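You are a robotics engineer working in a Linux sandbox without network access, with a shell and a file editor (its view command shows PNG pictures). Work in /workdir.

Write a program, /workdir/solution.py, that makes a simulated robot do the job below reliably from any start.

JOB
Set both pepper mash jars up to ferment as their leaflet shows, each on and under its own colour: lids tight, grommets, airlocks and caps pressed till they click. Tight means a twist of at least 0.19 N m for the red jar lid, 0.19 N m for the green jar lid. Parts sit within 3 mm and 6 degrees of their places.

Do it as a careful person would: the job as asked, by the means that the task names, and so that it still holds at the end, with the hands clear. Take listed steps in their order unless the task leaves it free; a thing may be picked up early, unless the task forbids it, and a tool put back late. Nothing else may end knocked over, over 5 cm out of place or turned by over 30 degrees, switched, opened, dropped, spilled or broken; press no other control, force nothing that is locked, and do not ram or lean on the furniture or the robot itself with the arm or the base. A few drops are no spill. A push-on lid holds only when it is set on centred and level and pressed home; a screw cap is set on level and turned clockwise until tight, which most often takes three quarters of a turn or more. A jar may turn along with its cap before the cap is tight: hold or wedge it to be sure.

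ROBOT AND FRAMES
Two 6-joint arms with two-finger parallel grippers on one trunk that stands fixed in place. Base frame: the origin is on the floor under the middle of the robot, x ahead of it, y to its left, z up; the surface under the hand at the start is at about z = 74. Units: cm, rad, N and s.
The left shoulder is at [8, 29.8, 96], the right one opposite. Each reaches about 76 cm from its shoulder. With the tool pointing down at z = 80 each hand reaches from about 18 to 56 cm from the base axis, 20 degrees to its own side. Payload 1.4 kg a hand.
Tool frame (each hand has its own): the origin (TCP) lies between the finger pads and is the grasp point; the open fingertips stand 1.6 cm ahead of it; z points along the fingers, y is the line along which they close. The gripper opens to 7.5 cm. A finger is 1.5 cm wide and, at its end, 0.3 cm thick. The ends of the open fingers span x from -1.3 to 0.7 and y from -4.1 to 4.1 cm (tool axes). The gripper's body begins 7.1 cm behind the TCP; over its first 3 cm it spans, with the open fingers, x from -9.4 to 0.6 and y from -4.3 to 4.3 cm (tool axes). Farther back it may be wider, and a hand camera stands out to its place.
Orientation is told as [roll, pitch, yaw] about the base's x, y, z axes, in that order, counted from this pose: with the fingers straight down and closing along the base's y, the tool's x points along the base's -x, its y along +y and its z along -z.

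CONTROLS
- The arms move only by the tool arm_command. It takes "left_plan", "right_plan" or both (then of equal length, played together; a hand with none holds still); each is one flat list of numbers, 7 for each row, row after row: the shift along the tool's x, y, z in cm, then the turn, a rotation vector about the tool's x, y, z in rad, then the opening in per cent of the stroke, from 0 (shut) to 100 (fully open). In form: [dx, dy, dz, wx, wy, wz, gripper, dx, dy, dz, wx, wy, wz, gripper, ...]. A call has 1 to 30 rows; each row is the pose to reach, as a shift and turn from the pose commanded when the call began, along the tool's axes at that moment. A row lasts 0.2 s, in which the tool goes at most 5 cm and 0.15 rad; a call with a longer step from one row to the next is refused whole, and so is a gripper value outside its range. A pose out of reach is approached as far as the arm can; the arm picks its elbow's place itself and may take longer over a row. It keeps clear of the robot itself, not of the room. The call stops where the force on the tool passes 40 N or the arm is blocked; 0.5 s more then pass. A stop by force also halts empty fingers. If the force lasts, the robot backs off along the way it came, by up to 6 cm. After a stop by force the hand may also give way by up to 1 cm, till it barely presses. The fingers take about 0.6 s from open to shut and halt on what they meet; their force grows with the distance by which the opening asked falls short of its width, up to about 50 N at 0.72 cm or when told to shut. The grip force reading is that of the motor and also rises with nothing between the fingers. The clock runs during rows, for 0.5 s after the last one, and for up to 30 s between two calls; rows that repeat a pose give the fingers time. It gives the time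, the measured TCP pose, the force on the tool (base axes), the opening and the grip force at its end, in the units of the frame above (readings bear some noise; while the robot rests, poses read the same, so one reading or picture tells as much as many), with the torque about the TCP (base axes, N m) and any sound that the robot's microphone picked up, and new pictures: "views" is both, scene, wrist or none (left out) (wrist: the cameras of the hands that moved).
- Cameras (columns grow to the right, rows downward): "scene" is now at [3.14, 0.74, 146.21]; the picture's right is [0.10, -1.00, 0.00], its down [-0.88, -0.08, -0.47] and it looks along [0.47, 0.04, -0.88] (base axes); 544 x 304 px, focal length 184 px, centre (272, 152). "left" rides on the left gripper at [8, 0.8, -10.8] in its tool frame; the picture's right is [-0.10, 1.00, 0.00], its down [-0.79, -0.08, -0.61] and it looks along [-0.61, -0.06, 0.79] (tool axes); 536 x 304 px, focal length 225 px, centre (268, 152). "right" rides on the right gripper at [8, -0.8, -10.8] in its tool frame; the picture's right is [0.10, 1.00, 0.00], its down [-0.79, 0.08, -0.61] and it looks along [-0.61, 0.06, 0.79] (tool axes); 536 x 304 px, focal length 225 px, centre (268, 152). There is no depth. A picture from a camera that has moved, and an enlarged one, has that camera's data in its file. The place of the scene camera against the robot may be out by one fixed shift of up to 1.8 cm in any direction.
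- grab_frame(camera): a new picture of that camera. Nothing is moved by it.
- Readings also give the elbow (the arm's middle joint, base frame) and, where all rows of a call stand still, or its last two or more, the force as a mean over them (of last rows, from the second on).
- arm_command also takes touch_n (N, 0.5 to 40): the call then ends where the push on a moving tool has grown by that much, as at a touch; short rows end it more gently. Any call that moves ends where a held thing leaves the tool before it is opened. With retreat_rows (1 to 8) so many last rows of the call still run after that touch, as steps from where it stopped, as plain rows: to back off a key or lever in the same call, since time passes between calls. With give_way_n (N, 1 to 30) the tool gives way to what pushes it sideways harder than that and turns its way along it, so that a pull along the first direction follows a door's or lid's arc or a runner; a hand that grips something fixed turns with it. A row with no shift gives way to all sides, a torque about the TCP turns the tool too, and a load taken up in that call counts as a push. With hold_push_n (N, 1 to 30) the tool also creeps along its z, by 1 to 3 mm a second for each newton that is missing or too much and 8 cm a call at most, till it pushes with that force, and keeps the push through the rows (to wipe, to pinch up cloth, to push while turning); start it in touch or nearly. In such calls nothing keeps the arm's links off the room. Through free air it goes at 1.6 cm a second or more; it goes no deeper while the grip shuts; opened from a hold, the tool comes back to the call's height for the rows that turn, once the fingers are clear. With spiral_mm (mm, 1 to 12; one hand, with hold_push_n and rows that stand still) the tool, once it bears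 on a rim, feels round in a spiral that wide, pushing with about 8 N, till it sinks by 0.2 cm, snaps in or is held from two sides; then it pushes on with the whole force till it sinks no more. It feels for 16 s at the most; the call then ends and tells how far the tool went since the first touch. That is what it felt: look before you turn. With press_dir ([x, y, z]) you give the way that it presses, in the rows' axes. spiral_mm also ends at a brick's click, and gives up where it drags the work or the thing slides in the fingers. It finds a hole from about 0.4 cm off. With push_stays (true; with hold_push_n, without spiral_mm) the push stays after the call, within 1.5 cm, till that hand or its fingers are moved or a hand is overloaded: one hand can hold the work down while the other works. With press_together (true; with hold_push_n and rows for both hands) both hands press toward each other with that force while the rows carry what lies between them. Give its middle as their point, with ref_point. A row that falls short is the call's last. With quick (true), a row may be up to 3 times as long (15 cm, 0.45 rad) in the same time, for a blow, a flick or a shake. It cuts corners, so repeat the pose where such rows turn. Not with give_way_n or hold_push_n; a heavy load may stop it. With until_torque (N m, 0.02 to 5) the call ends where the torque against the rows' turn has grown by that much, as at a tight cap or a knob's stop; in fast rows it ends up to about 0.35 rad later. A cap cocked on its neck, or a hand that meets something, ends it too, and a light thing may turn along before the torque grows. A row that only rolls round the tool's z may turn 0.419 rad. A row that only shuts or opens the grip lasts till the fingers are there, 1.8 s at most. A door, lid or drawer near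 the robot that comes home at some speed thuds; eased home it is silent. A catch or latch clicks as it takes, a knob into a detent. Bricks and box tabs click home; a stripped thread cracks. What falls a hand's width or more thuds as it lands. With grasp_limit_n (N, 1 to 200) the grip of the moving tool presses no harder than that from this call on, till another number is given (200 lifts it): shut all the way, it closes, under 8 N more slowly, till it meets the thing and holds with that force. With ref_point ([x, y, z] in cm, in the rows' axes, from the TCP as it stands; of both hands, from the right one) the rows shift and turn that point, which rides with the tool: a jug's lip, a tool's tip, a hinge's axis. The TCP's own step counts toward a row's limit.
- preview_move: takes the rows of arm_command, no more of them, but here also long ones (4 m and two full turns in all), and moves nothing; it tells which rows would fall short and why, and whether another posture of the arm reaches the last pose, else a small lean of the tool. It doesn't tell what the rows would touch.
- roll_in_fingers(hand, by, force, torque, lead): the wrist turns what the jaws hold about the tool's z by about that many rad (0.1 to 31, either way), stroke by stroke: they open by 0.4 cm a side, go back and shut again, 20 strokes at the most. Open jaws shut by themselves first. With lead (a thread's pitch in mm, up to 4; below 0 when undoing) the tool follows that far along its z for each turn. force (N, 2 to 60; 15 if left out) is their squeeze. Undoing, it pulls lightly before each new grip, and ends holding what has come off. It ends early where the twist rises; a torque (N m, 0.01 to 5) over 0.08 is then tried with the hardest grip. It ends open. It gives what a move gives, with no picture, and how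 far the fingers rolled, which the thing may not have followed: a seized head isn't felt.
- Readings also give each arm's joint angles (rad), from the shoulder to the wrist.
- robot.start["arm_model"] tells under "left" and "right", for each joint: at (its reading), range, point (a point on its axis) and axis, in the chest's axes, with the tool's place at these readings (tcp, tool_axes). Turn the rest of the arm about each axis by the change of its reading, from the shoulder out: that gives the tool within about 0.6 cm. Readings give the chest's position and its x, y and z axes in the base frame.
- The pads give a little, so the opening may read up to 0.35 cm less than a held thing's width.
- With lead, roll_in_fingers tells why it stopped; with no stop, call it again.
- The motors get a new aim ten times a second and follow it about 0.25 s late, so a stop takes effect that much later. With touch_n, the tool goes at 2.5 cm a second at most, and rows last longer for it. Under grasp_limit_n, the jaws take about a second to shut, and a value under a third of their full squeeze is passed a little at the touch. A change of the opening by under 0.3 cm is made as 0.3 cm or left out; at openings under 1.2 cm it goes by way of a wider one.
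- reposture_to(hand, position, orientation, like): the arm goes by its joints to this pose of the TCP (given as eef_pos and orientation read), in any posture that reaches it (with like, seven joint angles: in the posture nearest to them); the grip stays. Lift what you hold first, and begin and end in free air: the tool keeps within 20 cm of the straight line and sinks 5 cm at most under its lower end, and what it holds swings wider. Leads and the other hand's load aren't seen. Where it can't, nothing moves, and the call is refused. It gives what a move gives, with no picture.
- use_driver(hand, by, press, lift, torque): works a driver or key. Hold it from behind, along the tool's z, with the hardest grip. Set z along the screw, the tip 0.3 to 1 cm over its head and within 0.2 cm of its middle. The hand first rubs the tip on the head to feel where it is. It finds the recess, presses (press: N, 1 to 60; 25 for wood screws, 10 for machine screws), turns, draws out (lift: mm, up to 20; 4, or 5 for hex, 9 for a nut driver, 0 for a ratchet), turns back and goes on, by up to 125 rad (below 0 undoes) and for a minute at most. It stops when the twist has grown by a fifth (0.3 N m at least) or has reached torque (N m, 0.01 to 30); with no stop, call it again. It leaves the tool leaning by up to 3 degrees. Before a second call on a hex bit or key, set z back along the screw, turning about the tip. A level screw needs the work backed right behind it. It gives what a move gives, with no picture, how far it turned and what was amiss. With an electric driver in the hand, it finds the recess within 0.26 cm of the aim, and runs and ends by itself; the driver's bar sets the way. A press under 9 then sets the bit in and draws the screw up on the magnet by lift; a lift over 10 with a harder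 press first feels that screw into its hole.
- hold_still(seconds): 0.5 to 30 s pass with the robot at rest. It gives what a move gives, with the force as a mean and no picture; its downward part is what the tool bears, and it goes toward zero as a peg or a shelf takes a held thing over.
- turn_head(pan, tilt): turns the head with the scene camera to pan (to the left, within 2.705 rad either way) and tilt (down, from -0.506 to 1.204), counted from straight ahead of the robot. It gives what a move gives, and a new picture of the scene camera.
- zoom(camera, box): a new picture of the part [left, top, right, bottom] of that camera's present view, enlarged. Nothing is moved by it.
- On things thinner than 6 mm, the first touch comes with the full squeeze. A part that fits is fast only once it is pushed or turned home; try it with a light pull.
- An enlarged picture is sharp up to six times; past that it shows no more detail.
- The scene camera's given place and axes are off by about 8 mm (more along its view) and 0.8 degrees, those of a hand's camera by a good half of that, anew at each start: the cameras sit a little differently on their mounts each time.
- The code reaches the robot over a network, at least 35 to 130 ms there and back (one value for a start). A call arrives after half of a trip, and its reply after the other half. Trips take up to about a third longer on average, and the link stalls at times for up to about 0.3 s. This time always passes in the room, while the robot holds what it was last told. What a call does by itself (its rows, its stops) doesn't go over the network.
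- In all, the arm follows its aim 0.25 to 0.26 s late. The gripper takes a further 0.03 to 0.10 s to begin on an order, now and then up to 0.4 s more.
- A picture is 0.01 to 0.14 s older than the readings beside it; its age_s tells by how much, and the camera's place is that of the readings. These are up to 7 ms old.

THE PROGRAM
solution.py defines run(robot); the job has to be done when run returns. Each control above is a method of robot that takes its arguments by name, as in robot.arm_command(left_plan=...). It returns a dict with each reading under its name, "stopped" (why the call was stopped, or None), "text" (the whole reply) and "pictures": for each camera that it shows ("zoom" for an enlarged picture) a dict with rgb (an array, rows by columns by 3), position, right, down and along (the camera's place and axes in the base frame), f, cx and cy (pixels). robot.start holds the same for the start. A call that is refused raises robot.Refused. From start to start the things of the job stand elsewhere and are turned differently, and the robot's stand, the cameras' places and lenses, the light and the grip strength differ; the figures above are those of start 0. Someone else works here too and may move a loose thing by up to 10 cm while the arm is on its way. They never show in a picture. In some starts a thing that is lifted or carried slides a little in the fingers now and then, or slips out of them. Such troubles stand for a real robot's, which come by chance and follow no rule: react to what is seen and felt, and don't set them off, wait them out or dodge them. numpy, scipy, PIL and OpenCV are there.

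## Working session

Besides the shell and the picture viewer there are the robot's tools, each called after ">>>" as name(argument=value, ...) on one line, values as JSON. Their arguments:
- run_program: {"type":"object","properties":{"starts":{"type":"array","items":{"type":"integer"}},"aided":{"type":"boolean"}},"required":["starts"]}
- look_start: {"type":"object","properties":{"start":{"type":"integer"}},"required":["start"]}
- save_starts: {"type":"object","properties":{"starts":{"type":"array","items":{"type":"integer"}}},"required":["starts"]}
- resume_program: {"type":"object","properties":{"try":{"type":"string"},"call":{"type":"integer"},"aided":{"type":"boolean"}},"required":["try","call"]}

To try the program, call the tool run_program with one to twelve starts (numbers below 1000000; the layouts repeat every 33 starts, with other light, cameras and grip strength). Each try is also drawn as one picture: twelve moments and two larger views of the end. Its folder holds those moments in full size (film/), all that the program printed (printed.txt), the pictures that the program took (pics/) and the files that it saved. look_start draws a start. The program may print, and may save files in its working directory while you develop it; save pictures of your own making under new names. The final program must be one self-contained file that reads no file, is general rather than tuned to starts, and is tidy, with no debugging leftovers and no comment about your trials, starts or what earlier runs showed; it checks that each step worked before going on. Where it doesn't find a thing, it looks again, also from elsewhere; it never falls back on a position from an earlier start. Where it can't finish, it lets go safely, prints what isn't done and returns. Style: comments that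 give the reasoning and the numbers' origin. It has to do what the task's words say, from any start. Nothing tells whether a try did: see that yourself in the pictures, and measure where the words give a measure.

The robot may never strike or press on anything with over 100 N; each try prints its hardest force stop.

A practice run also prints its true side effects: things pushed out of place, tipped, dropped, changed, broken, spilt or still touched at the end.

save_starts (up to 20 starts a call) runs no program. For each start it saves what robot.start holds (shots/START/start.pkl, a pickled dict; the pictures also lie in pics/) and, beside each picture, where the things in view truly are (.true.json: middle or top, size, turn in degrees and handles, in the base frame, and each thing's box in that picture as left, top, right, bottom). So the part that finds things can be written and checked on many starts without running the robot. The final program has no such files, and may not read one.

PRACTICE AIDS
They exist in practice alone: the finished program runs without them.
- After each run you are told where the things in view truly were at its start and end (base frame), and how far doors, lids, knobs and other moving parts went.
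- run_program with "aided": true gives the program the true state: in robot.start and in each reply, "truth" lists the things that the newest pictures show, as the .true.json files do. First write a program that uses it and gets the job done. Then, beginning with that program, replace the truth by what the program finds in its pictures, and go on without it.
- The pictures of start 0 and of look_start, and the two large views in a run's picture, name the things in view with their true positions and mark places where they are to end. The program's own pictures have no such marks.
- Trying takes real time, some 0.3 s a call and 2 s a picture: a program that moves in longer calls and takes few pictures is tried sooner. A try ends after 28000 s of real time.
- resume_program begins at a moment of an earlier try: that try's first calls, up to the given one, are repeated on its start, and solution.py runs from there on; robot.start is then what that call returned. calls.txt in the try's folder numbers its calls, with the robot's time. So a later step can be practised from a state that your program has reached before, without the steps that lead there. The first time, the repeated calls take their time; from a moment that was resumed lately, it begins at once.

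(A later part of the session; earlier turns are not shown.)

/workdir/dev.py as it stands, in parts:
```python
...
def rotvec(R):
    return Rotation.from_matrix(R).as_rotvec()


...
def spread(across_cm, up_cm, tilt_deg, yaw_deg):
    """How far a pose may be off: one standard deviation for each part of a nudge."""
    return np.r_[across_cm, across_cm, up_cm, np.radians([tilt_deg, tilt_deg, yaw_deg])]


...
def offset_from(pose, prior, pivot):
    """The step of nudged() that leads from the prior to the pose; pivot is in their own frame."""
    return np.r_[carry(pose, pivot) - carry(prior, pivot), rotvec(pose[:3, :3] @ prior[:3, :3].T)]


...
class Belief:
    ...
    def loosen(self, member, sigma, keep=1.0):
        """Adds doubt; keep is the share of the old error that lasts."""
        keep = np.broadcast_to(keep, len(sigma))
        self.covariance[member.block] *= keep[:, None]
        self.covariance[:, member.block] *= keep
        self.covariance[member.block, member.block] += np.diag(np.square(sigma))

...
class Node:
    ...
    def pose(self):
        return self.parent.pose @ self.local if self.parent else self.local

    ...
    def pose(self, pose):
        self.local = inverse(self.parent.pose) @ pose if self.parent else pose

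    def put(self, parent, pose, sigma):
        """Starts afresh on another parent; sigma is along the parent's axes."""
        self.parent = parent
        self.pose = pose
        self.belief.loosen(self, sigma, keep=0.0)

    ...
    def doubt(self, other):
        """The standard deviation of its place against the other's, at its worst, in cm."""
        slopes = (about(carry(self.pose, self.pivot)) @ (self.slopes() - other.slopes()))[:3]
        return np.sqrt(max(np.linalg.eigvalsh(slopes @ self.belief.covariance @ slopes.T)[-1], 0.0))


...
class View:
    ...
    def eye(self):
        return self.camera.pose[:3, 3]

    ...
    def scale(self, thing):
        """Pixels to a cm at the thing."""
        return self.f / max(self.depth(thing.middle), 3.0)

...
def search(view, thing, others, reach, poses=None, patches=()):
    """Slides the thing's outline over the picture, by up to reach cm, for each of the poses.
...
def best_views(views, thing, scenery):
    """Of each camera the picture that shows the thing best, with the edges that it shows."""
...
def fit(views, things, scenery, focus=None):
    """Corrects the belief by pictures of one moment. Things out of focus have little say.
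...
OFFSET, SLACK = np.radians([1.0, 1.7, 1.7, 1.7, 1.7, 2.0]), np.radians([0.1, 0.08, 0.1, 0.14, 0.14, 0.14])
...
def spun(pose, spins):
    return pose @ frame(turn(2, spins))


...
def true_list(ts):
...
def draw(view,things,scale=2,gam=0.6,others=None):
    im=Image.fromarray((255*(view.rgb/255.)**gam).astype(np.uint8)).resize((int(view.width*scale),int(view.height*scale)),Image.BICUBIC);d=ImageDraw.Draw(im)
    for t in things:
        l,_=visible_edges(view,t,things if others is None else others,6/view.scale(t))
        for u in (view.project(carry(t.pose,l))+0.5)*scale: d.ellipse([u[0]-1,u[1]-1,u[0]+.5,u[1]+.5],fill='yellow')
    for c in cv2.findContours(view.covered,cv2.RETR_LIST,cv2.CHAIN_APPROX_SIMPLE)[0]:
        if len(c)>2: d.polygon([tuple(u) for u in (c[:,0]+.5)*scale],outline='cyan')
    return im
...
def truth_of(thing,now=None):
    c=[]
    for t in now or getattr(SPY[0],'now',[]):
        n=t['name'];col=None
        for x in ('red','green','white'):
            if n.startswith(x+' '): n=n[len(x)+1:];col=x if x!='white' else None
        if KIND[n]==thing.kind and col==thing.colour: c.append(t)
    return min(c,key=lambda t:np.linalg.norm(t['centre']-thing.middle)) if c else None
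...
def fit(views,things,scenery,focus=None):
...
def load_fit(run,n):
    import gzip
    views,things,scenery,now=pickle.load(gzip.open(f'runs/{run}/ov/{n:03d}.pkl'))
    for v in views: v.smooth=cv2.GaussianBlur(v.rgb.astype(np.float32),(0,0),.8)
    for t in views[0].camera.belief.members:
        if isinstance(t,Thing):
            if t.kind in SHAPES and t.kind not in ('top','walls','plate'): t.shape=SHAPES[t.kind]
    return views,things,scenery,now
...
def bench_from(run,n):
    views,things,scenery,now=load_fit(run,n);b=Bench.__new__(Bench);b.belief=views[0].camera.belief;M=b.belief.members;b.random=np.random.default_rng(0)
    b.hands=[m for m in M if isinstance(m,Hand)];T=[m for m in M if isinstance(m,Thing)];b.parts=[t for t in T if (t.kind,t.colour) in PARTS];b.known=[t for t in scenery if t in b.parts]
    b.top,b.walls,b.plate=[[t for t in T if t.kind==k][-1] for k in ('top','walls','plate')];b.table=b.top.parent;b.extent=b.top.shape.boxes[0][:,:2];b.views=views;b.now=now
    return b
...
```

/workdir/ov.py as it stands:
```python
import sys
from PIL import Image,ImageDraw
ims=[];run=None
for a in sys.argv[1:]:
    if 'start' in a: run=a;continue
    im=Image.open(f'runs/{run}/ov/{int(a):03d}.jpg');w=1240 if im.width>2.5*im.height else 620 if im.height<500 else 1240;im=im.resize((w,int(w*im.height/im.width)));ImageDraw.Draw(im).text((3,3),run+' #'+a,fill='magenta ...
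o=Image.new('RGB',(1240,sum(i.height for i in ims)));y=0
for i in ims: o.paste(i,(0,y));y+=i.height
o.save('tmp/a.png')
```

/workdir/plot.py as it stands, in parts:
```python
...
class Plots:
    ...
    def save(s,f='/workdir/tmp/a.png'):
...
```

View /workdir/tmp/a.png

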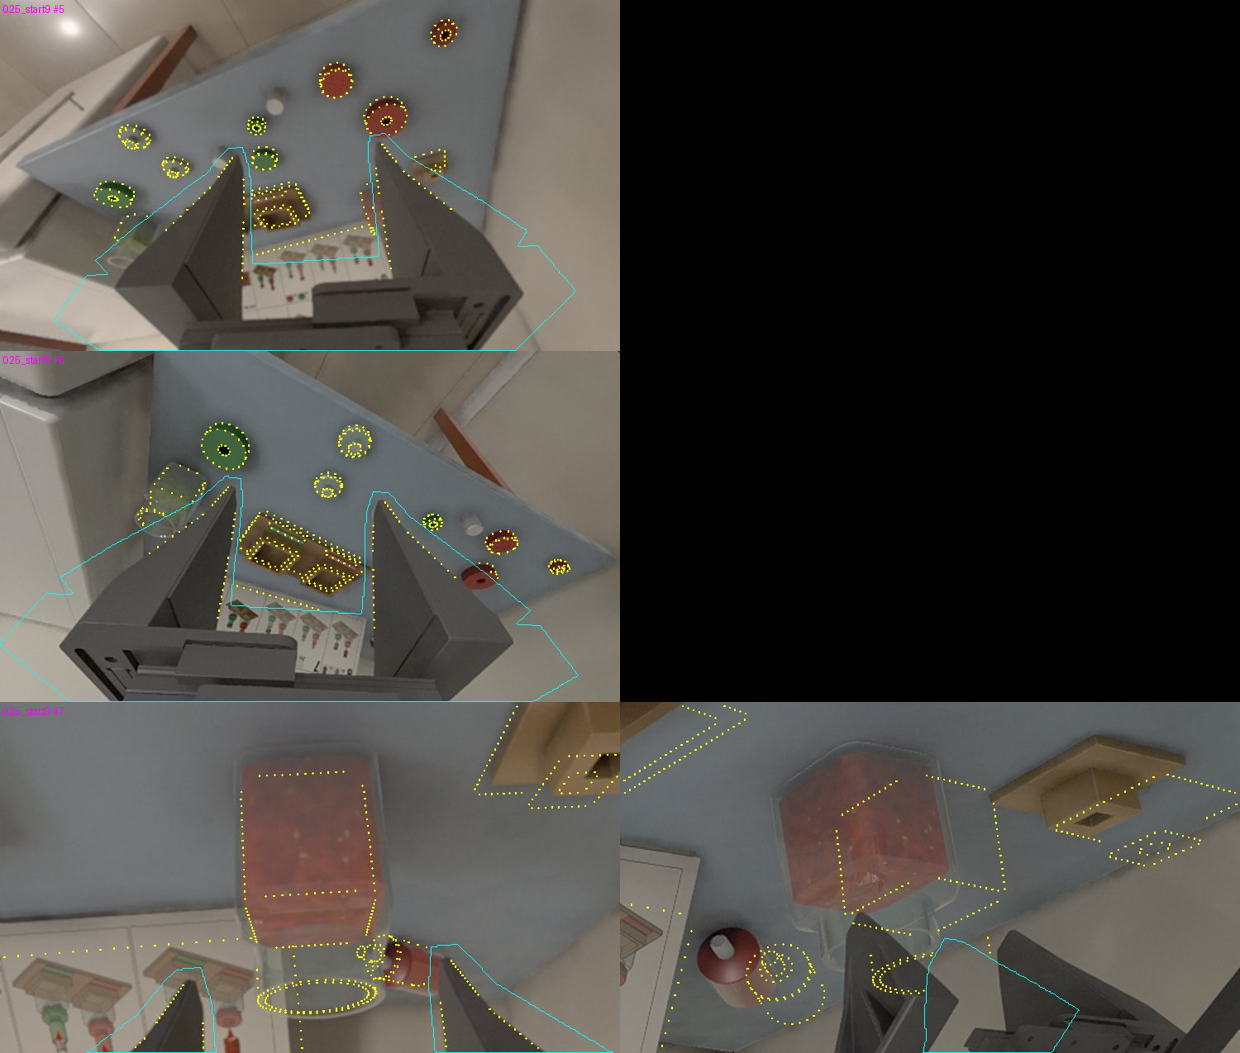

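```bash
cd /workdir && cat > tmp/bb.py <<'E'
import sys
from dev import *
run=sys.argv[1]
import json,glob
for n in map(int,sys.argv[2:]):
    b=bench_from(run,n)
    if n==int(sys.argv[2]): now=b.now
    print('before fit',n,'table',b.table.pose[:3,3],np.degrees(rotvec(b.table.pose[:3,:3])))
    cam=[m for m in b.belief.members if type(m).__name__=='Node' and m.parent is b.table][0]
    print(' scene cam',cam.pose[:3,3],np.sqrt(np.diag(b.belief.covariance)[cam.block]))
    for h in b.hands: print(' ',h.name,'err deg',np.degrees(h.error[:6]),'sd',np.degrees(np.sqrt(np.diag(b.belief.covariance)[h.block][:6])),'cam',h.camera.local[:3,3])
    print('  ',' '.join('%s %s'%(p.name,(p.middle-truth_of(p,now)['centre'])[:2].round(1)) for p in b.known if truth_of(p,now) and p.kind!='leaflet'))
E
./py tmp/bb.py 025_start9 4 5 6 7 8
```

```text
before fit 4 table [0. 0. 0.] [0. 0. 0.]
 scene cam [  4.01   1.12 147.06] [0.01 0.01 0.8  0.01 0.01 0.  ]
  left err deg [0. 0. 0. 0. 0. 0.] sd [1.  1.7 1.7 1.7 1.7 2. ] cam [  8.09   0.84 -10.63]
  right err deg [0. 0. 0. 0. 0. 0.] sd [1.  1.7 1.7 1.7 1.7 2. ] cam [  7.55  -0.52 -10.25]
   stand [ 1.7 -1. ] red lid [ 1.4 -0.7] green lid [ 1.4 -1.3] red cap [ 1.4 -0.7] green cap [ 1.4 -0.9] red jar [ 1.8 -0.7] green jar [ 1.7 -1.4] red grommet [ 1.3 -0.6] green grommet [ 1.4 -0.8] red airlock [ 2.1 -0.8] green airlock [ 1.9 -1.5] weight [ 1.4 -1. ] weight [ 1.5 -1.1] bell [-12.7 -35.5]
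before fit 5 table [0. 0. 0.] [0. 0. 0.]
 scene cam [  4.01   1.12 146.34] [0.01 0.01 0.2  0.   0.   0.  ]
  left err deg [0. 0. 0. 0. 0. 0.] sd [1.  1.7 1.7 1.7 1.7 2. ] cam [  8.09   0.84 -10.63]
  right err deg [0. 0. 0. 0. 0. 0.] sd [1.  1.7 1.7 1.7 1.7 2. ] cam [  7.55  -0.52 -10.25]
   stand [ 1.5 -1. ] red lid [ 1.4 -0.8] green lid [ 1.4 -1.1] red cap [ 1.3 -0.8] green cap [ 1.3 -0.8] red jar [ 1.5 -0.8] green jar [ 1.5 -1.1] red grommet [ 1.3 -0.8] green grommet [ 1.4 -0.8] red airlock [ 1.8 -0.8] green airlock [ 1.8 -1.2] weight [ 1.3 -0.9] weight [ 1.4 -0.9] bell [-12.6 -35.1]
before fit 6 table [1.36 0.91 0.  ] [-0.    0.   -0.12]
 scene cam [  5.38   2.02 146.52] [0.01 0.01 0.18 0.   0.   0.  ]
  left err deg [ 0.53 -0.82  1.16 -4.58  1.58  0.72] sd [0.83 1.07 1.02 0.43 0.32 0.94] cam [  8.11   0.8  -10.61]
  right err deg [0. 0. 0. 0. 0. 0.] sd [1.  1.7 1.7 1.7 1.7 2. ] cam [  7.55  -0.52 -10.25]
   stand [ 2.9 -0.2] red lid [2.8 0.1] green lid [ 2.7 -0.3] red cap [2.7 0.1] green cap [ 2.7 -0. ] red jar [3. 0.] green jar [ 2.8 -0.3] red grommet [2.7 0.1] green grommet [2.8 0.1] red airlock [ 3.2 -0. ] green airlock [ 3.1 -0.5] weight [ 2.6 -0.1] weight [ 2.8 -0.1] bell [-11.4 -34.3]
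before fit 7 table [0.97 1.08 0.  ] [-0.   -0.   -0.56]
 scene cam [  4.99   2.16 146.6 ] [0.01 0.01 0.17 0.   0.   0.  ]
  left err deg [ 0.74 -1.26  1.48 -4.39  1.51  0.49] sd [0.66 0.9  0.86 0.42 0.31 0.86] cam [  8.11   0.8  -10.61]
  right err deg [ 0.2   1.26 -0.04 -0.97  4.02 -3.12] sd [0.61 0.8  0.94 0.44 0.27 0.87] cam [  7.56  -0.53 -10.27]
   stand [ 2.4 -0.5] red lid [ 2.6 -0.1] green lid [ 2.1 -0.4] red cap [ 2.5 -0. ] green cap [ 2.4 -0.2] red jar [ 2.7 -0.3] green jar [ 2.2 -0.5] red grommet [2.6 0.1] green grommet [ 2.4 -0. ] red airlock [ 3.  -0.4] green airlock [ 2.5 -0.9] weight [ 2.1 -0.1] weight [ 2.3 -0.2] bell [-12.1 -34.3]
before fit 8 table [ 1.02  1.14 -0.  ] [-0.   -0.   -1.03]
 scene cam [  5.05   2.19 146.56] [0.01 0.01 0.17 0.   0.   0.  ]
  left err deg [ 0.98 -0.51  0.83 -4.29  1.39  0.26] sd [0.41 0.41 0.52 0.38 0.25 0.42] cam [  8.12   0.79 -10.59]
  right err deg [-0.04  1.17  0.03 -0.75  3.89 -2.88] sd [0.39 0.68 0.81 0.39 0.24 0.58] cam [  7.59  -0.53 -10.25]
   stand [ 2.5 -0.9] red lid [ 2.9 -0.4] green lid [ 2.  -0.7] red cap [ 2.7 -0.3] green cap [ 2.5 -0.5] red jar [ 3.  -0.7] green jar [ 2.1 -0.9] red grommet [ 2.9 -0.2] green grommet [ 2.6 -0.3] red airlock [ 3.3 -1.1] green airlock [ 2.4 -1.4] weight [ 2.1 -0.4] weight [ 2.3 -0.5] bell [-12.3 -34.5]
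```

```bash
cd /workdir && ls runs | tr '\n' ' '; cat > tmp/bc.py <<'E'
import sys,glob
from dev import *
for d in sorted(glob.glob('runs/02[0-5]_start*')):
    run=d[5:];f=sorted(glob.glob(d+'/ov/*.pkl'))
    if len(f)<30: continue
    try:
        views,things,scenery,now=pickle.load(__import__('gzip').open(f[min(len(f)-1,110)]))
    except Exception as e: print(run,e);continue
    if not isinstance(views,list): views=[views]
    M=views[0].camera.belief.members;H=[m for m in M if isinstance(m,Hand)]
    st=[m for m in M if isinstance(m,Thing) and m.kind=='stand'][0];t=truth_of(st,now)
    print(run,'L',np.degrees(H[0].error[:6]).round(1),'R',np.degrees(H[1].error[:6]).round(1),'table',st.parent.pose[:2,3],'stand err',t and (st.middle-t['centre'])[:2])
E
./py tmp/bc.py
```

```text
002_start1 003_start0 004_start0 005_start0 005_start1 005_start2 005_start3 005_start4 005_start5 006_start4 007_start4 007_start6 008_start4 009_start11 009_start13 009_start6 009_start7 009_start8 009_start9 010_start11 010_start13 010_start6 010_start7 010_start8 010_start9 011_start11 011_start7 012_start13 012_start4 013_start4 013_start7 013_start8 014_start4 014_start7 014_start8 015_start4 015_start7 016_start4 016_start5 016_start7 016_start8 017_start13 017_start4 017_start5 017_start8 018_start13 018_start4 018_start5 018_start8 019_start13 019_start4 019_start5 020_start13 020_start4 020_start5 021_start1 021_start13 021_start3 021_start4 021_start5 021_start8 022_start4 022_start5 023_start1 023_start13 023_start3 023_start4 023_start5 023_start8 024_start13 024_start3 024_start4 024_start5 025_start10 025_start2 025_start4 025_start6 025_start8 025_start9 021_start1 L [-0.2 -0.3  0.5 -1.6  0.2  2.9] R [0. 0. 0. 0. 0. 0.] table [ 0.45 -0.2 ] stand err [ 0.63 -0.01]
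021_start13 L [ 0.6  0.4 -0.2  0.2 -0.9  0.1] R [-1.3  0.4  0.3  2.4 -0.1  1.4] table [-0.03  1.31] stand err [-0.43 -0.93]
021_start3 L [-0.5  0.3  0.1  0.5 -0.7 -0.6] R [0. 0. 0. 0. 0. 0.] table [ 0.03 -1.48] stand err [1.12 0.33]
021_start4 L [ 0.1  0.4  0.1  0.4  0.9 -0.7] R [ 0.7  1.2 -0.9  1.   1.3 -0.2] table [-2.14  0.19] stand err [-0.32  0.15]
021_start5 L [ 1.3  0.3 -0.4  0.6  0.6  3.7] R [-0.9  1.  -0.2  3.4  1.6 -0.5] table [-1.96  0.75] stand err [-0.69 -1.03]
021_start8 L [-0.   0.4 -0.1  1.   0.   3.9] R [0. 0. 0. 0. 0. 0.] table [ 0.12 -0.05] stand err [-0.56 -0.31]
023_start1 L [-0.3 -0.3  0.3 -1.6  0.2  2.8] R [-0.3 -0.2 -0.  -1.2  0.6  1.4] table [ 0.6  -0.24] stand err [ 0.66 -0.01]
023_start13 L [ 0.8 -0.1  0.5 -0.6 -0.5  0.6] R [-1.3  0.1  0.5  2.5  0.4  1.3] table [0.4  1.39] stand err [-0.38 -1.07]
023_start3 L [-1.2  0.1  0.3  0.6 -0.6 -0.7] R [ 0.6 -0.1  0.3 -1.1  0.1  0.3] table [ 0.28 -1.45] stand err [0.09 0.74]
023_start4 L [-0.3  0.4 -0.2  0.8  1.  -0.7] R [0. 0. 0. 0. 0. 0.] table [-1.87  0.11] stand err [-0.16  0.54]
023_start5 L [ 0.7  0.3 -0.3  0.2  0.6  4.1] R [-1.2  1.4 -0.9  3.2  1.7 -1.5] table [-1.23  0.7 ] stand err [-0.26 -0.6 ]
023_start8 L [0.2 0.2 0.3 0.6 0.4 4. ] R [-0.4  0.2  0.2  2.   0.5 -0.8] table [0.24 0.32] stand err [-0.54 -0.32]
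024_start13 L [ 0.6  0.2 -0.1 -0.5 -0.4  0.9] R [-1.5  0.9 -1.1  3.4 -0.5  0.6] table [0.78 1.29] stand err [-0.16 -0.87]
024_start3 L [-1.5  0.3 -0.3  1.  -0.6 -1. ] R [-0.6  1.9 -2.6  0.7 -1.3 -1.6] table [ 0.48 -1.47] stand err [0.37 1.17]
024_start4 L [-0.1  1.1 -1.4  1.3  1.1 -1.1] R [-0.6  2.  -1.5  1.4 -0.8 -3.7] table [-1.7  -0.19] stand err [0.26 0.24]
024_start5 L [ 1.5  0.8 -0.8  0.5  0.8  4.3] R [-0.8  0.3 -0.1  3.   2.  -0. ] table [-1.44  0.93] stand err [-0.62 -1.18]
025_start10 L [-1.7  0.3  0.1  2.3  1.2 -0.1] R [ 1.9  0.2 -0.7 -1.6  1.   1.4] table [-0.5   0.58] stand err [14.09 23.29]
025_start2 L [ 0.7 -0.1 -0.  -0.3  0.2  0.7] R [-0.8  0.7 -0.8  2.9  0.2 -2.8] table [-0.51 -0.91] stand err [-0.09 -0.63]
025_start4 L [-0.3  0.5 -0.4  0.8  0.8 -1. ] R [ 0.6  1.1 -1.1  0.8  0.8 -1.4] table [-1.94 -0.06] stand err [0.02 0.39]
025_start6 L [ 0.4  1.1 -1.4  0.4  1.2  2. ] R [-1.4 -0.1  0.6  0.9 -0.7  2.7] table [0.95 1.17] stand err [-0.04 -0.51]
025_start8 L [0.2 0.1 0.4 0.5 0.1 3.7] R [-0.8 -0.1  0.2  1.8  0.1 -1.2] table [0.24 0.28] stand err [-0.48 -0.44]
025_start9 L [ 1.5 -0.4  0.7 -4.3  1.2  0. ] R [-0.2  0.2  1.2 -1.2  4.1 -2.1] table [0.98 1.05] stand err [ 1.92 -1.26]
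```

```bash
cd /workdir && ls runs/025_start9 | head; ls shots/9; cat > tmp/bd.py <<'E'
import sys
from dev import *
import json
run=sys.argv[1]
s=run.split('start')[1]
ts=json.load(open(f'shots/{s}/pics/000_scene.true.json')) if os.path.exists(f'shots/{s}/pics/000_scene.true.json') else None
for n in map(int,sys.argv[2:]):
    views,things,scenery,now=load_fit(run,n);b=bench_from(run,n);views=b.views
    B=b.belief
    if n==int(sys.argv[2]): T=true_list(bench_from(run,4).now)
    b.table.put(None,np.eye(4),np.zeros(6))
    use=[]
    for p in b.known:
        c=[P for k,col,P in T if k==p.kind and col==p.colour]
        if not c or p.kind in('leaflet','airlock'): continue
        P=min(c,key=lambda P:np.linalg.norm(P[:3,3]-p.pose[:3,3]))
        if np.linalg.norm(P[:3,3]-p.pose[:3,3])>5: continue
        if p.kind=='stand' and (P[:3,0]@p.pose[:3,0])<0: P=spun(P,np.pi)
        p.put(b.table,P,spread(.02,.02,.1,.5));use.append(p)
    for v in views[-1:]:
        h=v.camera.parent
        e0=h.error.copy()
        # start where the picture had been fitted: move the hand with the table
        B.loosen(h,np.r_[OFFSET*1.5,SLACK],keep=0)
        for k in range(3):
            m=fit([v],use,use)
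            if k<2: B.loosen(h,np.r_[OFFSET,SLACK],keep=0)
        print(n,h.name,'err',np.degrees(h.error[:6]),'tcp true-read',offset_from(h.pose,h.read,np.zeros(3))*[1,1,1,57,57,57],'met',np.round(list(m.values()),2))
        draw(v,use).save(f'tmp/b{n}.png')
E
./py tmp/bd.py 025_start9 5 6 7 8
```

```text
calls.txt
film
film.png
log.txt
moves.pkl
ov
pics
printed.txt
solution.py
pics
start.pkl
5 left err [ 1.08 -1.69  1.2  -1.17  0.81  1.38] tcp true-read [-0.17 -0.23  0.16  0.02 -1.69  0.58] met [0.71 0.62 0.84 0.68 0.76 0.61 0.61 0.43 0.57 0.58 0.67]
6 right err [ 0.29  1.91 -1.33  1.93  2.1  -3.62] tcp true-read [ 0.21 -0.86 -0.33 -3.69  0.81  3.44] met [0.87 0.99 0.91 0.8  0.72 0.54 0.85 0.67 0.73]
7 left err [ 0.39 -1.78  2.6  -2.15  0.97  1.33] tcp true-read [-0.32  0.03  0.42 -0.16 -1.23  1.41] met [0.78 0.6 ]
8 right err [ 0.78  1.6   0.59  0.68  1.67 -2.72] tcp true-read [-0.04 -0.32 -0.97 -1.79  2.85  2.35] met [0.97 0.19]
```

```bash
cd /workdir && cat > tmp/be.py <<'E'
import sys
from dev import *
import dev
run=sys.argv[1];n=int(sys.argv[2])
views,things,scenery,now=load_fit(run,n)
v=views[0];h=v.camera.parent
for t in things:
    for view,local,tang in best_views(views,t,scenery):
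        reach=np.clip(0.3+3.5*t.doubt(view.camera),0.5,4.0)
        s,_,sl=search(view,t,scenery,reach);s2,_,sl2=search(view,t,scenery,8)
        print(t.name,'doubt %.2f'%t.doubt(view.camera),'%.2f'%s,sl/view.scale(t),'| %.2f'%s2,sl2/view.scale(t))
m=fit(views,things,scenery)
print({t.name:round(float(x),2) for t,x in m.items()},np.degrees(h.error[:6]))
draw(v,things,2.3).save('tmp/a.png')
E
./py tmp/be.py 025_start9 5
```

```text
leaflet doubt 4.23 0.64 [-4.08 -4.08] | 0.84 [-4.45 -4.83]
stand doubt 3.40 0.76 [ 0.   -2.39] | 0.77 [ 0.   -2.39]
red lid doubt 2.70 0.88 [ 0.5  -2.19] | 0.89 [ 0.5  -2.19]
green lid doubt 3.32 0.78 [-0.86 -2.16] | 0.79 [-0.86 -2.16]
red cap doubt 2.52 0.86 [ 0.45 -2.24] | 0.88 [ 0.45 -2.24]
green cap doubt 2.86 0.76 [ 0.   -2.11] | 0.77 [ 0.   -2.11]
red jar doubt 3.17 0.43 [ 0.21 -2.15] | 0.44 [ 0.21 -2.15]
red grommet doubt 2.52 0.84 [ 0.93 -2.25] | 0.85 [ 0.93 -2.25]
green grommet doubt 2.66 0.70 [-0.17 -2.04] | 0.71 [-0.17 -2.04]
weight doubt 2.82 0.35 [ 0.   -2.78] | 0.45 [-3.48  6.95]
weight doubt 2.97 0.40 [-0.59 -2.15] | 0.41 [-0.59 -2.15]
left finger doubt 0.06 0.79 [0.   0.09] | 0.80 [0.   0.09]
right finger doubt 0.05 0.82 [-0.09  0.18] | 0.83 [-0.09  0.18]
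{'leaflet': 0.64, 'stand': 0.38, 'red lid': 0.53, 'green lid': 0.75, 'red cap': 0.76, 'green cap': 0.71, 'red jar': 0.59, 'red grommet': 0.58, 'green grommet': 0.54, 'weight': 0.67, 'left finger': 0.86, 'right finger': 0.95} [ 0.53 -0.82  1.16 -4.58  1.58  0.72]
```

View /workdir/tmp/a.png

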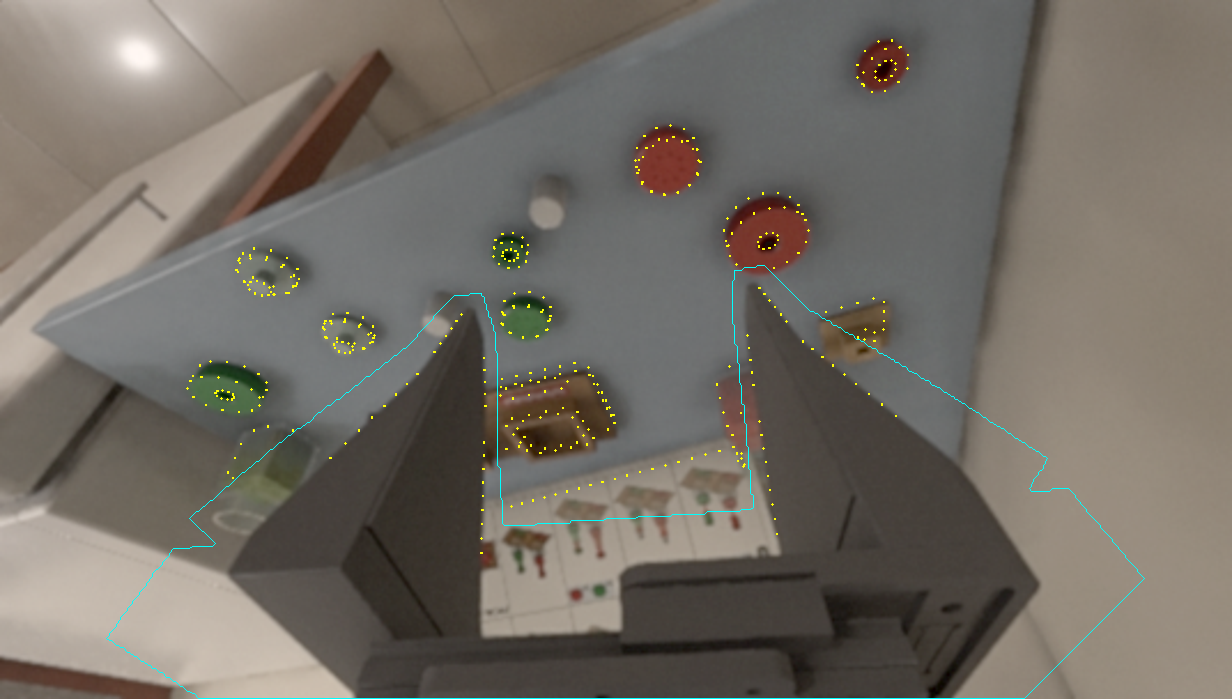

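```bash
cd /workdir && for r in 021 023 024; do for d in runs/${r}_start*; do awk -v d=$d '/^==/{if(k!="")printf "%s:%d%s ",k,n,t; k=($3=="jar")?$2:""; n=0;t=""} /sunk/{n++} /TROUBLE/{t=t"T"} END{print d}' $d/log.txt; done; done; grep -h "jar yaw" runs/025_*/log.txt | paste - - | head -30; cat tmp/st.py | head -30
```

```text
red:1 green:1 runs/021_start1
red:0T red:1 green:1 runs/021_start13
red:0T red:1 green:1 runs/021_start3
red:1 green:1 runs/021_start4
red:1 green:1 runs/021_start5
red:1 green:1 runs/021_start8
red:2 green:1 runs/023_start1
red:1 green:2 runs/023_start13
red:0T red:0T red:0T red:0T red:0T green:0T green:1 runs/023_start3
red:6T red:1 green:3 runs/023_start4
red:1 green:2 runs/023_start5
red:1 green:0T green:1 runs/023_start8
red:1 green:1 runs/024_start13
red:13T red:1 green:1 runs/024_start3
red:2 green:13T green:1T green:1T green:1T green:1 runs/024_start4
red:1 green:1 runs/024_start5
    jar yaw-hand: est -5.2 true -5.9	    jar yaw-hand lifted: est -5.5 true -4.9
    jar yaw-hand: est 5.0 true 3.3	    jar yaw-hand: est -5.7 true -11.4
    jar yaw-hand lifted: est -5.6 true -5.2	    jar yaw-hand: est 11.1 true 8.8
    jar yaw-hand lifted: est 11.6 true 11.2	    jar yaw-hand: est -5.5 true -5.8
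    jar yaw-hand lifted: est -5.6 true -5.9	    jar yaw-hand: est -4.9 true -5.6
    jar yaw-hand lifted: est -5.0 true -4.6	    jar yaw-hand: est 4.9 true 7.7
    jar yaw-hand lifted: est 4.8 true 6.6	    jar yaw-hand: est -5.1 true -8.6
    jar yaw-hand lifted: est -5.2 true -8.5	    jar yaw-hand: est 5.1 true 4.1
    jar yaw-hand lifted: est 5.0 true 4.0	    jar yaw-hand: est -5.3 true -4.6
    jar yaw-hand lifted: est -5.2 true -4.5	    jar yaw-hand: est -4.8 true -4.3
    jar yaw-hand lifted: est -4.8 true -4.4	    jar yaw-hand: est 5.1 true 3.5
    jar yaw-hand lifted: est 5.1 true 4.6	    jar yaw-hand: est -4.8 true -5.1
    jar yaw-hand: est 5.2 true 0.6	    jar yaw-hand: est -4.8 true -4.3
    jar yaw-hand lifted: est -4.8 true -2.3	    jar yaw-hand: est 4.9 true 11.1
    jar yaw-hand lifted: est 4.5 true 8.9	    jar yaw-hand: est -5.2 true -1.4
    jar yaw-hand lifted: est -5.4 true -1.7	    jar yaw-hand: est -4.8 true 2.9
    jar yaw-hand lifted: est -4.6 true 1.7	    jar yaw-hand: est 5.2 true 7.5
    jar yaw-hand lifted: est 4.7 true 3.3	
"""st.py RUN: per step lean/pecks/bias(mm)/pushes"""
import sys,glob,re,numpy as np
num=lambda s:np.array([float(x) for x in s.split()])
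for f in sorted(glob.glob(f'runs/{sys.argv[1]}*/log.txt')):
    out=[]
    for blk in open(f).read().split('== ')[1:]:
        c,k=blk.split()[:2];b=[num(t)-num(e) for e,t in re.findall(r'look t\d+ est \[(.*?)\].*true \[(.*?)\]',blk)]
        lean=re.findall(r'lean (\d+)',blk);n=len(re.findall('sunk',blk.split('at seat')[1])) if 'at seat' in blk else 0
        p=re.findall(r'push (\d+)',blk)
        out.append('%s%s%s l%s n%d b%s%s%s'%(c[0],k[:3],'x%d'%blk.count('  pick ') if blk.count('  pick ')!=1 else '',lean[0] if lean else '-',n,'%.1f'%(10*np.linalg.norm(np.mean(b[:-1] or b,0))) if b else '-',' p'+p[-1] if p else '',' !!' if 'TROUBLE' in blk else ''))
    print(f.split('/')[1],'|'.join(out))
```

```bash
cd /workdir && grep -E "pick .* jar|jar yaw-hand:" runs/025_*/log.txt | cut -c6-110 | grep -B1 yaw | grep -v '^--' | paste - - | awk '{print $1,$3,$4,$(NF-7),$(NF-6),$(NF-2),$NF}'
```

```text
025_start10/log.txt: red jar #6 025_start10/log.txt: -5.2 -5.9
025_start10/log.txt: red jar #15 025_start10/log.txt: 5.0 3.3
025_start10/log.txt: red jar #20 025_start10/log.txt: -5.7 -11.4
025_start10/log.txt: green jar #28 025_start10/log.txt: 11.1 8.8
025_start10/log.txt: green jar #32 025_start10/log.txt: -5.5 -5.8
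025_start2/log.txt: red jar #6 025_start2/log.txt: -4.9 -5.6
025_start2/log.txt: green jar #14 025_start2/log.txt: 4.9 7.7
025_start4/log.txt: red jar #6 025_start4/log.txt: -5.1 -8.6
025_start4/log.txt: green jar #16 025_start4/log.txt: 5.1 4.1
025_start6/log.txt: green jar #24 025_start6/log.txt: -5.3 -4.6
025_start8/log.txt: red jar #6 025_start8/log.txt: -4.8 -4.3
025_start8/log.txt: green jar #13 025_start8/log.txt: 5.1 3.5
025_start9/log.txt: red jar #6 025_start9/log.txt: -4.8 -5.1
025_start9/log.txt: red jar #13 025_start9/log.txt: 5.2 0.6
025_start9/log.txt: green jar #36 025_start9/log.txt: -4.8 -4.3
025_start9/log.txt: green jar #78 025_start9/log.txt: 4.9 11.1
025_start9/log.txt: green jar #122 025_start9/log.txt: -5.2 -1.4
025_start9/log.txt: green jar #171 025_start9/log.txt: -4.8 2.9
025_start9/log.txt: green jar #180 025_start9/log.txt: 5.2 7.5
```

```bash
cd /workdir && ./py ov.py 025_start4 7 8 025_start2 16 025_start10 22
```

```text
(no output)
```

View /workdir/tmp/a.png

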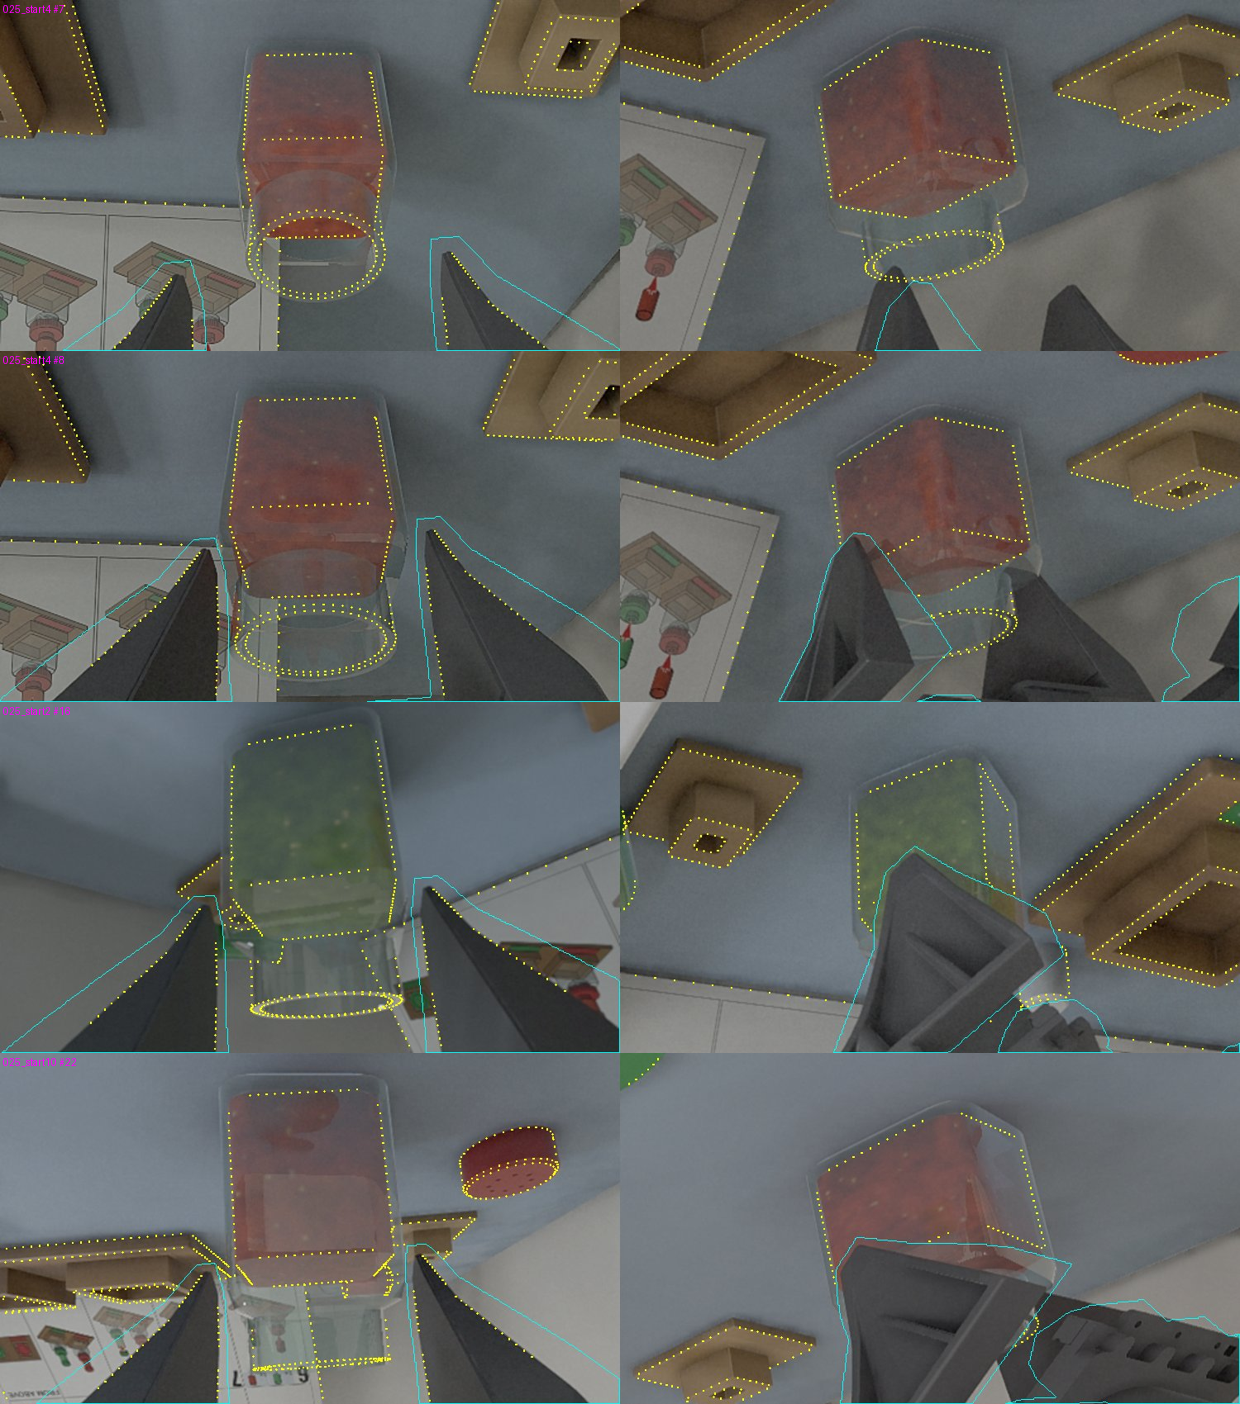

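```bash
cd /workdir && sed -n '/== green jar/,/== green weight/p' runs/025_start8/log.txt | cut -c1-170 | head -24; echo; head -30 runs/025_start6/log.txt | cut -c1-170; grep -n -B3 -A3 "grommet is out" runs/025_start6/log.txt | cut -c1-170 | head -20
```

```text
== green jar t69 call 54
  pick green jar [ 52.7  -15.44  78.57] left [ 0.62 60.    0.    0.94] #13
    jar yaw-hand: est 5.1 true 3.5
    jar yaw-hand lifted: est 5.1 true 4.6
    picked gap 5.66 hold err [-0.01 -0.1   0.07  0.67 -0.1  -0.14] t83
  at seat left lean 59 gap 5.66 stroke 0 r 55
  look t90 est [-0.09  0.09] z 4.69 tilt 0.1 | true [-0.03  0.1 ] z 4.60 tilt 0/0 #17 met 0.85 0.57
  look t92 est [-0.27  0.19] z 3.29 tilt 0.9 | true [-0.13  0.2 ] z 3.20 tilt 0/0 #18 met 0.66 0.59
  look t101 est [0.01 0.  ] z 3.37 tilt 0.3 | true [ 0.17 -0.  ] z 3.30 tilt 1/0 #19 met 0.73 0.64
  sunk(aim 0, 3) True t105 est [-0.14  0.16] z 2.28 tilt 0.3  
  look t109 est [-0.12  0.05] z 1.10 tilt 0.5 | true [-0.03 -0.  ] z 1.20 tilt 0/0 #20 met 0.40 0.70
== red weight t109 call 92
  pick weight [31.58 19.76 75.08] left [ 0.99 15.    0.    1.  ] #20
TROUBLE the weight is not where it should be #22 call 97 ['bring', 'fetch', 'pick_up', 'pick_up', 'see', 'see']
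survey #24 t121 missing []
== red weight t121 call 105
  pick weight [31.58 19.73 75.08] left [1.35 5.   0.   1.  ] #24
TROUBLE the weight is not where it should be #26 call 110 ['bring', 'fetch', 'pick_up', 'pick_up', 'see', 'see']
survey #28 t132 missing []
== red weight t132 call 118
  pick weight [31.59 19.72 75.08] left [1.72 5.   0.   1.  ] #28
TROUBLE the weight is not where it should be #30 call 123 ['bring', 'fetch', 'pick_up', 'pick_up', 'see', 'see']
survey #32 t142 missing []
== red weight t142 call 131

survey #4 t9 missing ['leaflet', 'green airlock', 'weight', 'weight']
== red jar t33 call 27
TROUBLE the red jar is out of reach #6 call 27 ['bring', 'fetch', 'plan_move']
survey #8 t39 missing []
== red jar t39 call 38
TROUBLE the red jar is out of reach #8 call 38 ['bring', 'fetch', 'plan_move']
survey #10 t39 missing []
== red jar t39 call 47
TROUBLE the red jar is out of reach #10 call 47 ['bring', 'fetch', 'plan_move']
survey #12 t39 missing []
== red jar t39 call 56
TROUBLE the red jar is out of reach #12 call 56 ['bring', 'fetch', 'plan_move']
survey #14 t39 missing []
== red jar t39 call 65
TROUBLE the red jar is out of reach #14 call 65 ['bring', 'fetch', 'plan_move']
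survey #16 t39 missing []
== red jar t39 call 74
TROUBLE the red jar is out of reach #16 call 74 ['bring', 'fetch', 'plan_move']
survey #18 t39 missing []
== green jar t39 call 83
  pick green jar [ 67.9  -21.96  78.58] right [ 0.41 40.    0.    0.98] #18
TROUBLE no free way for the right hand #19 call 87 ['bring', 'fetch', 'pick_up', 'pick_up', 'travel']
survey #21 t75 missing []
== green jar t75 call 98
  pick green jar [ 67.81 -22.28  78.58] right [ 0.51 40.    0.    0.98] #21
TROUBLE no free way for the right hand #22 call 102 ['bring', 'fetch', 'pick_up', 'pick_up', 'travel']
survey #24 t94 missing []
== green jar t94 call 113
  pick green jar [ 67.83 -22.28  78.58] right [ 0.54 45.    0.    0.98] #24
    jar yaw-hand: est -5.3 true -4.6
72-    twist 35 38 38 44 z 7.66
73-  look t343 est [ 0.02 -0.01] z 7.81 tilt 0.0 | true [0. 0.] z 7.80 tilt 0/0 yaw 38 -94 #54 met 0.90 0.61
74-== green grommet t343 call 343
75:TROUBLE the green grommet is out of reach #54 call 343 ['bring', 'fetch', 'plan_move']
76-survey #56 t353 missing []
77-== green grommet t353 call 354
78:TROUBLE the green grommet is out of reach #56 call 354 ['bring', 'fetch', 'plan_move']
79-survey #58 t353 missing []
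80-== green grommet t353 call 363
81:TROUBLE the green grommet is out of reach #58 call 363 ['bring', 'fetch', 'plan_move']
82-survey #60 t353 missing []
83-== green grommet t353 call 372
84:TROUBLE the green grommet is out of reach #60 call 372 ['bring', 'fetch', 'plan_move']
85-survey #62 t353 missing []
86-== green grommet t353 call 381
87:TROUBLE the green grommet is out of reach #62 call 381 ['bring', 'fetch', 'plan_move']
88-survey #64 t353 missing []
89-== green grommet t353 call 390
90:TROUBLE the green grommet is out of reach #64 call 390 ['bring', 'fetch', 'plan_move']
91-survey #66 t353 missing []
```

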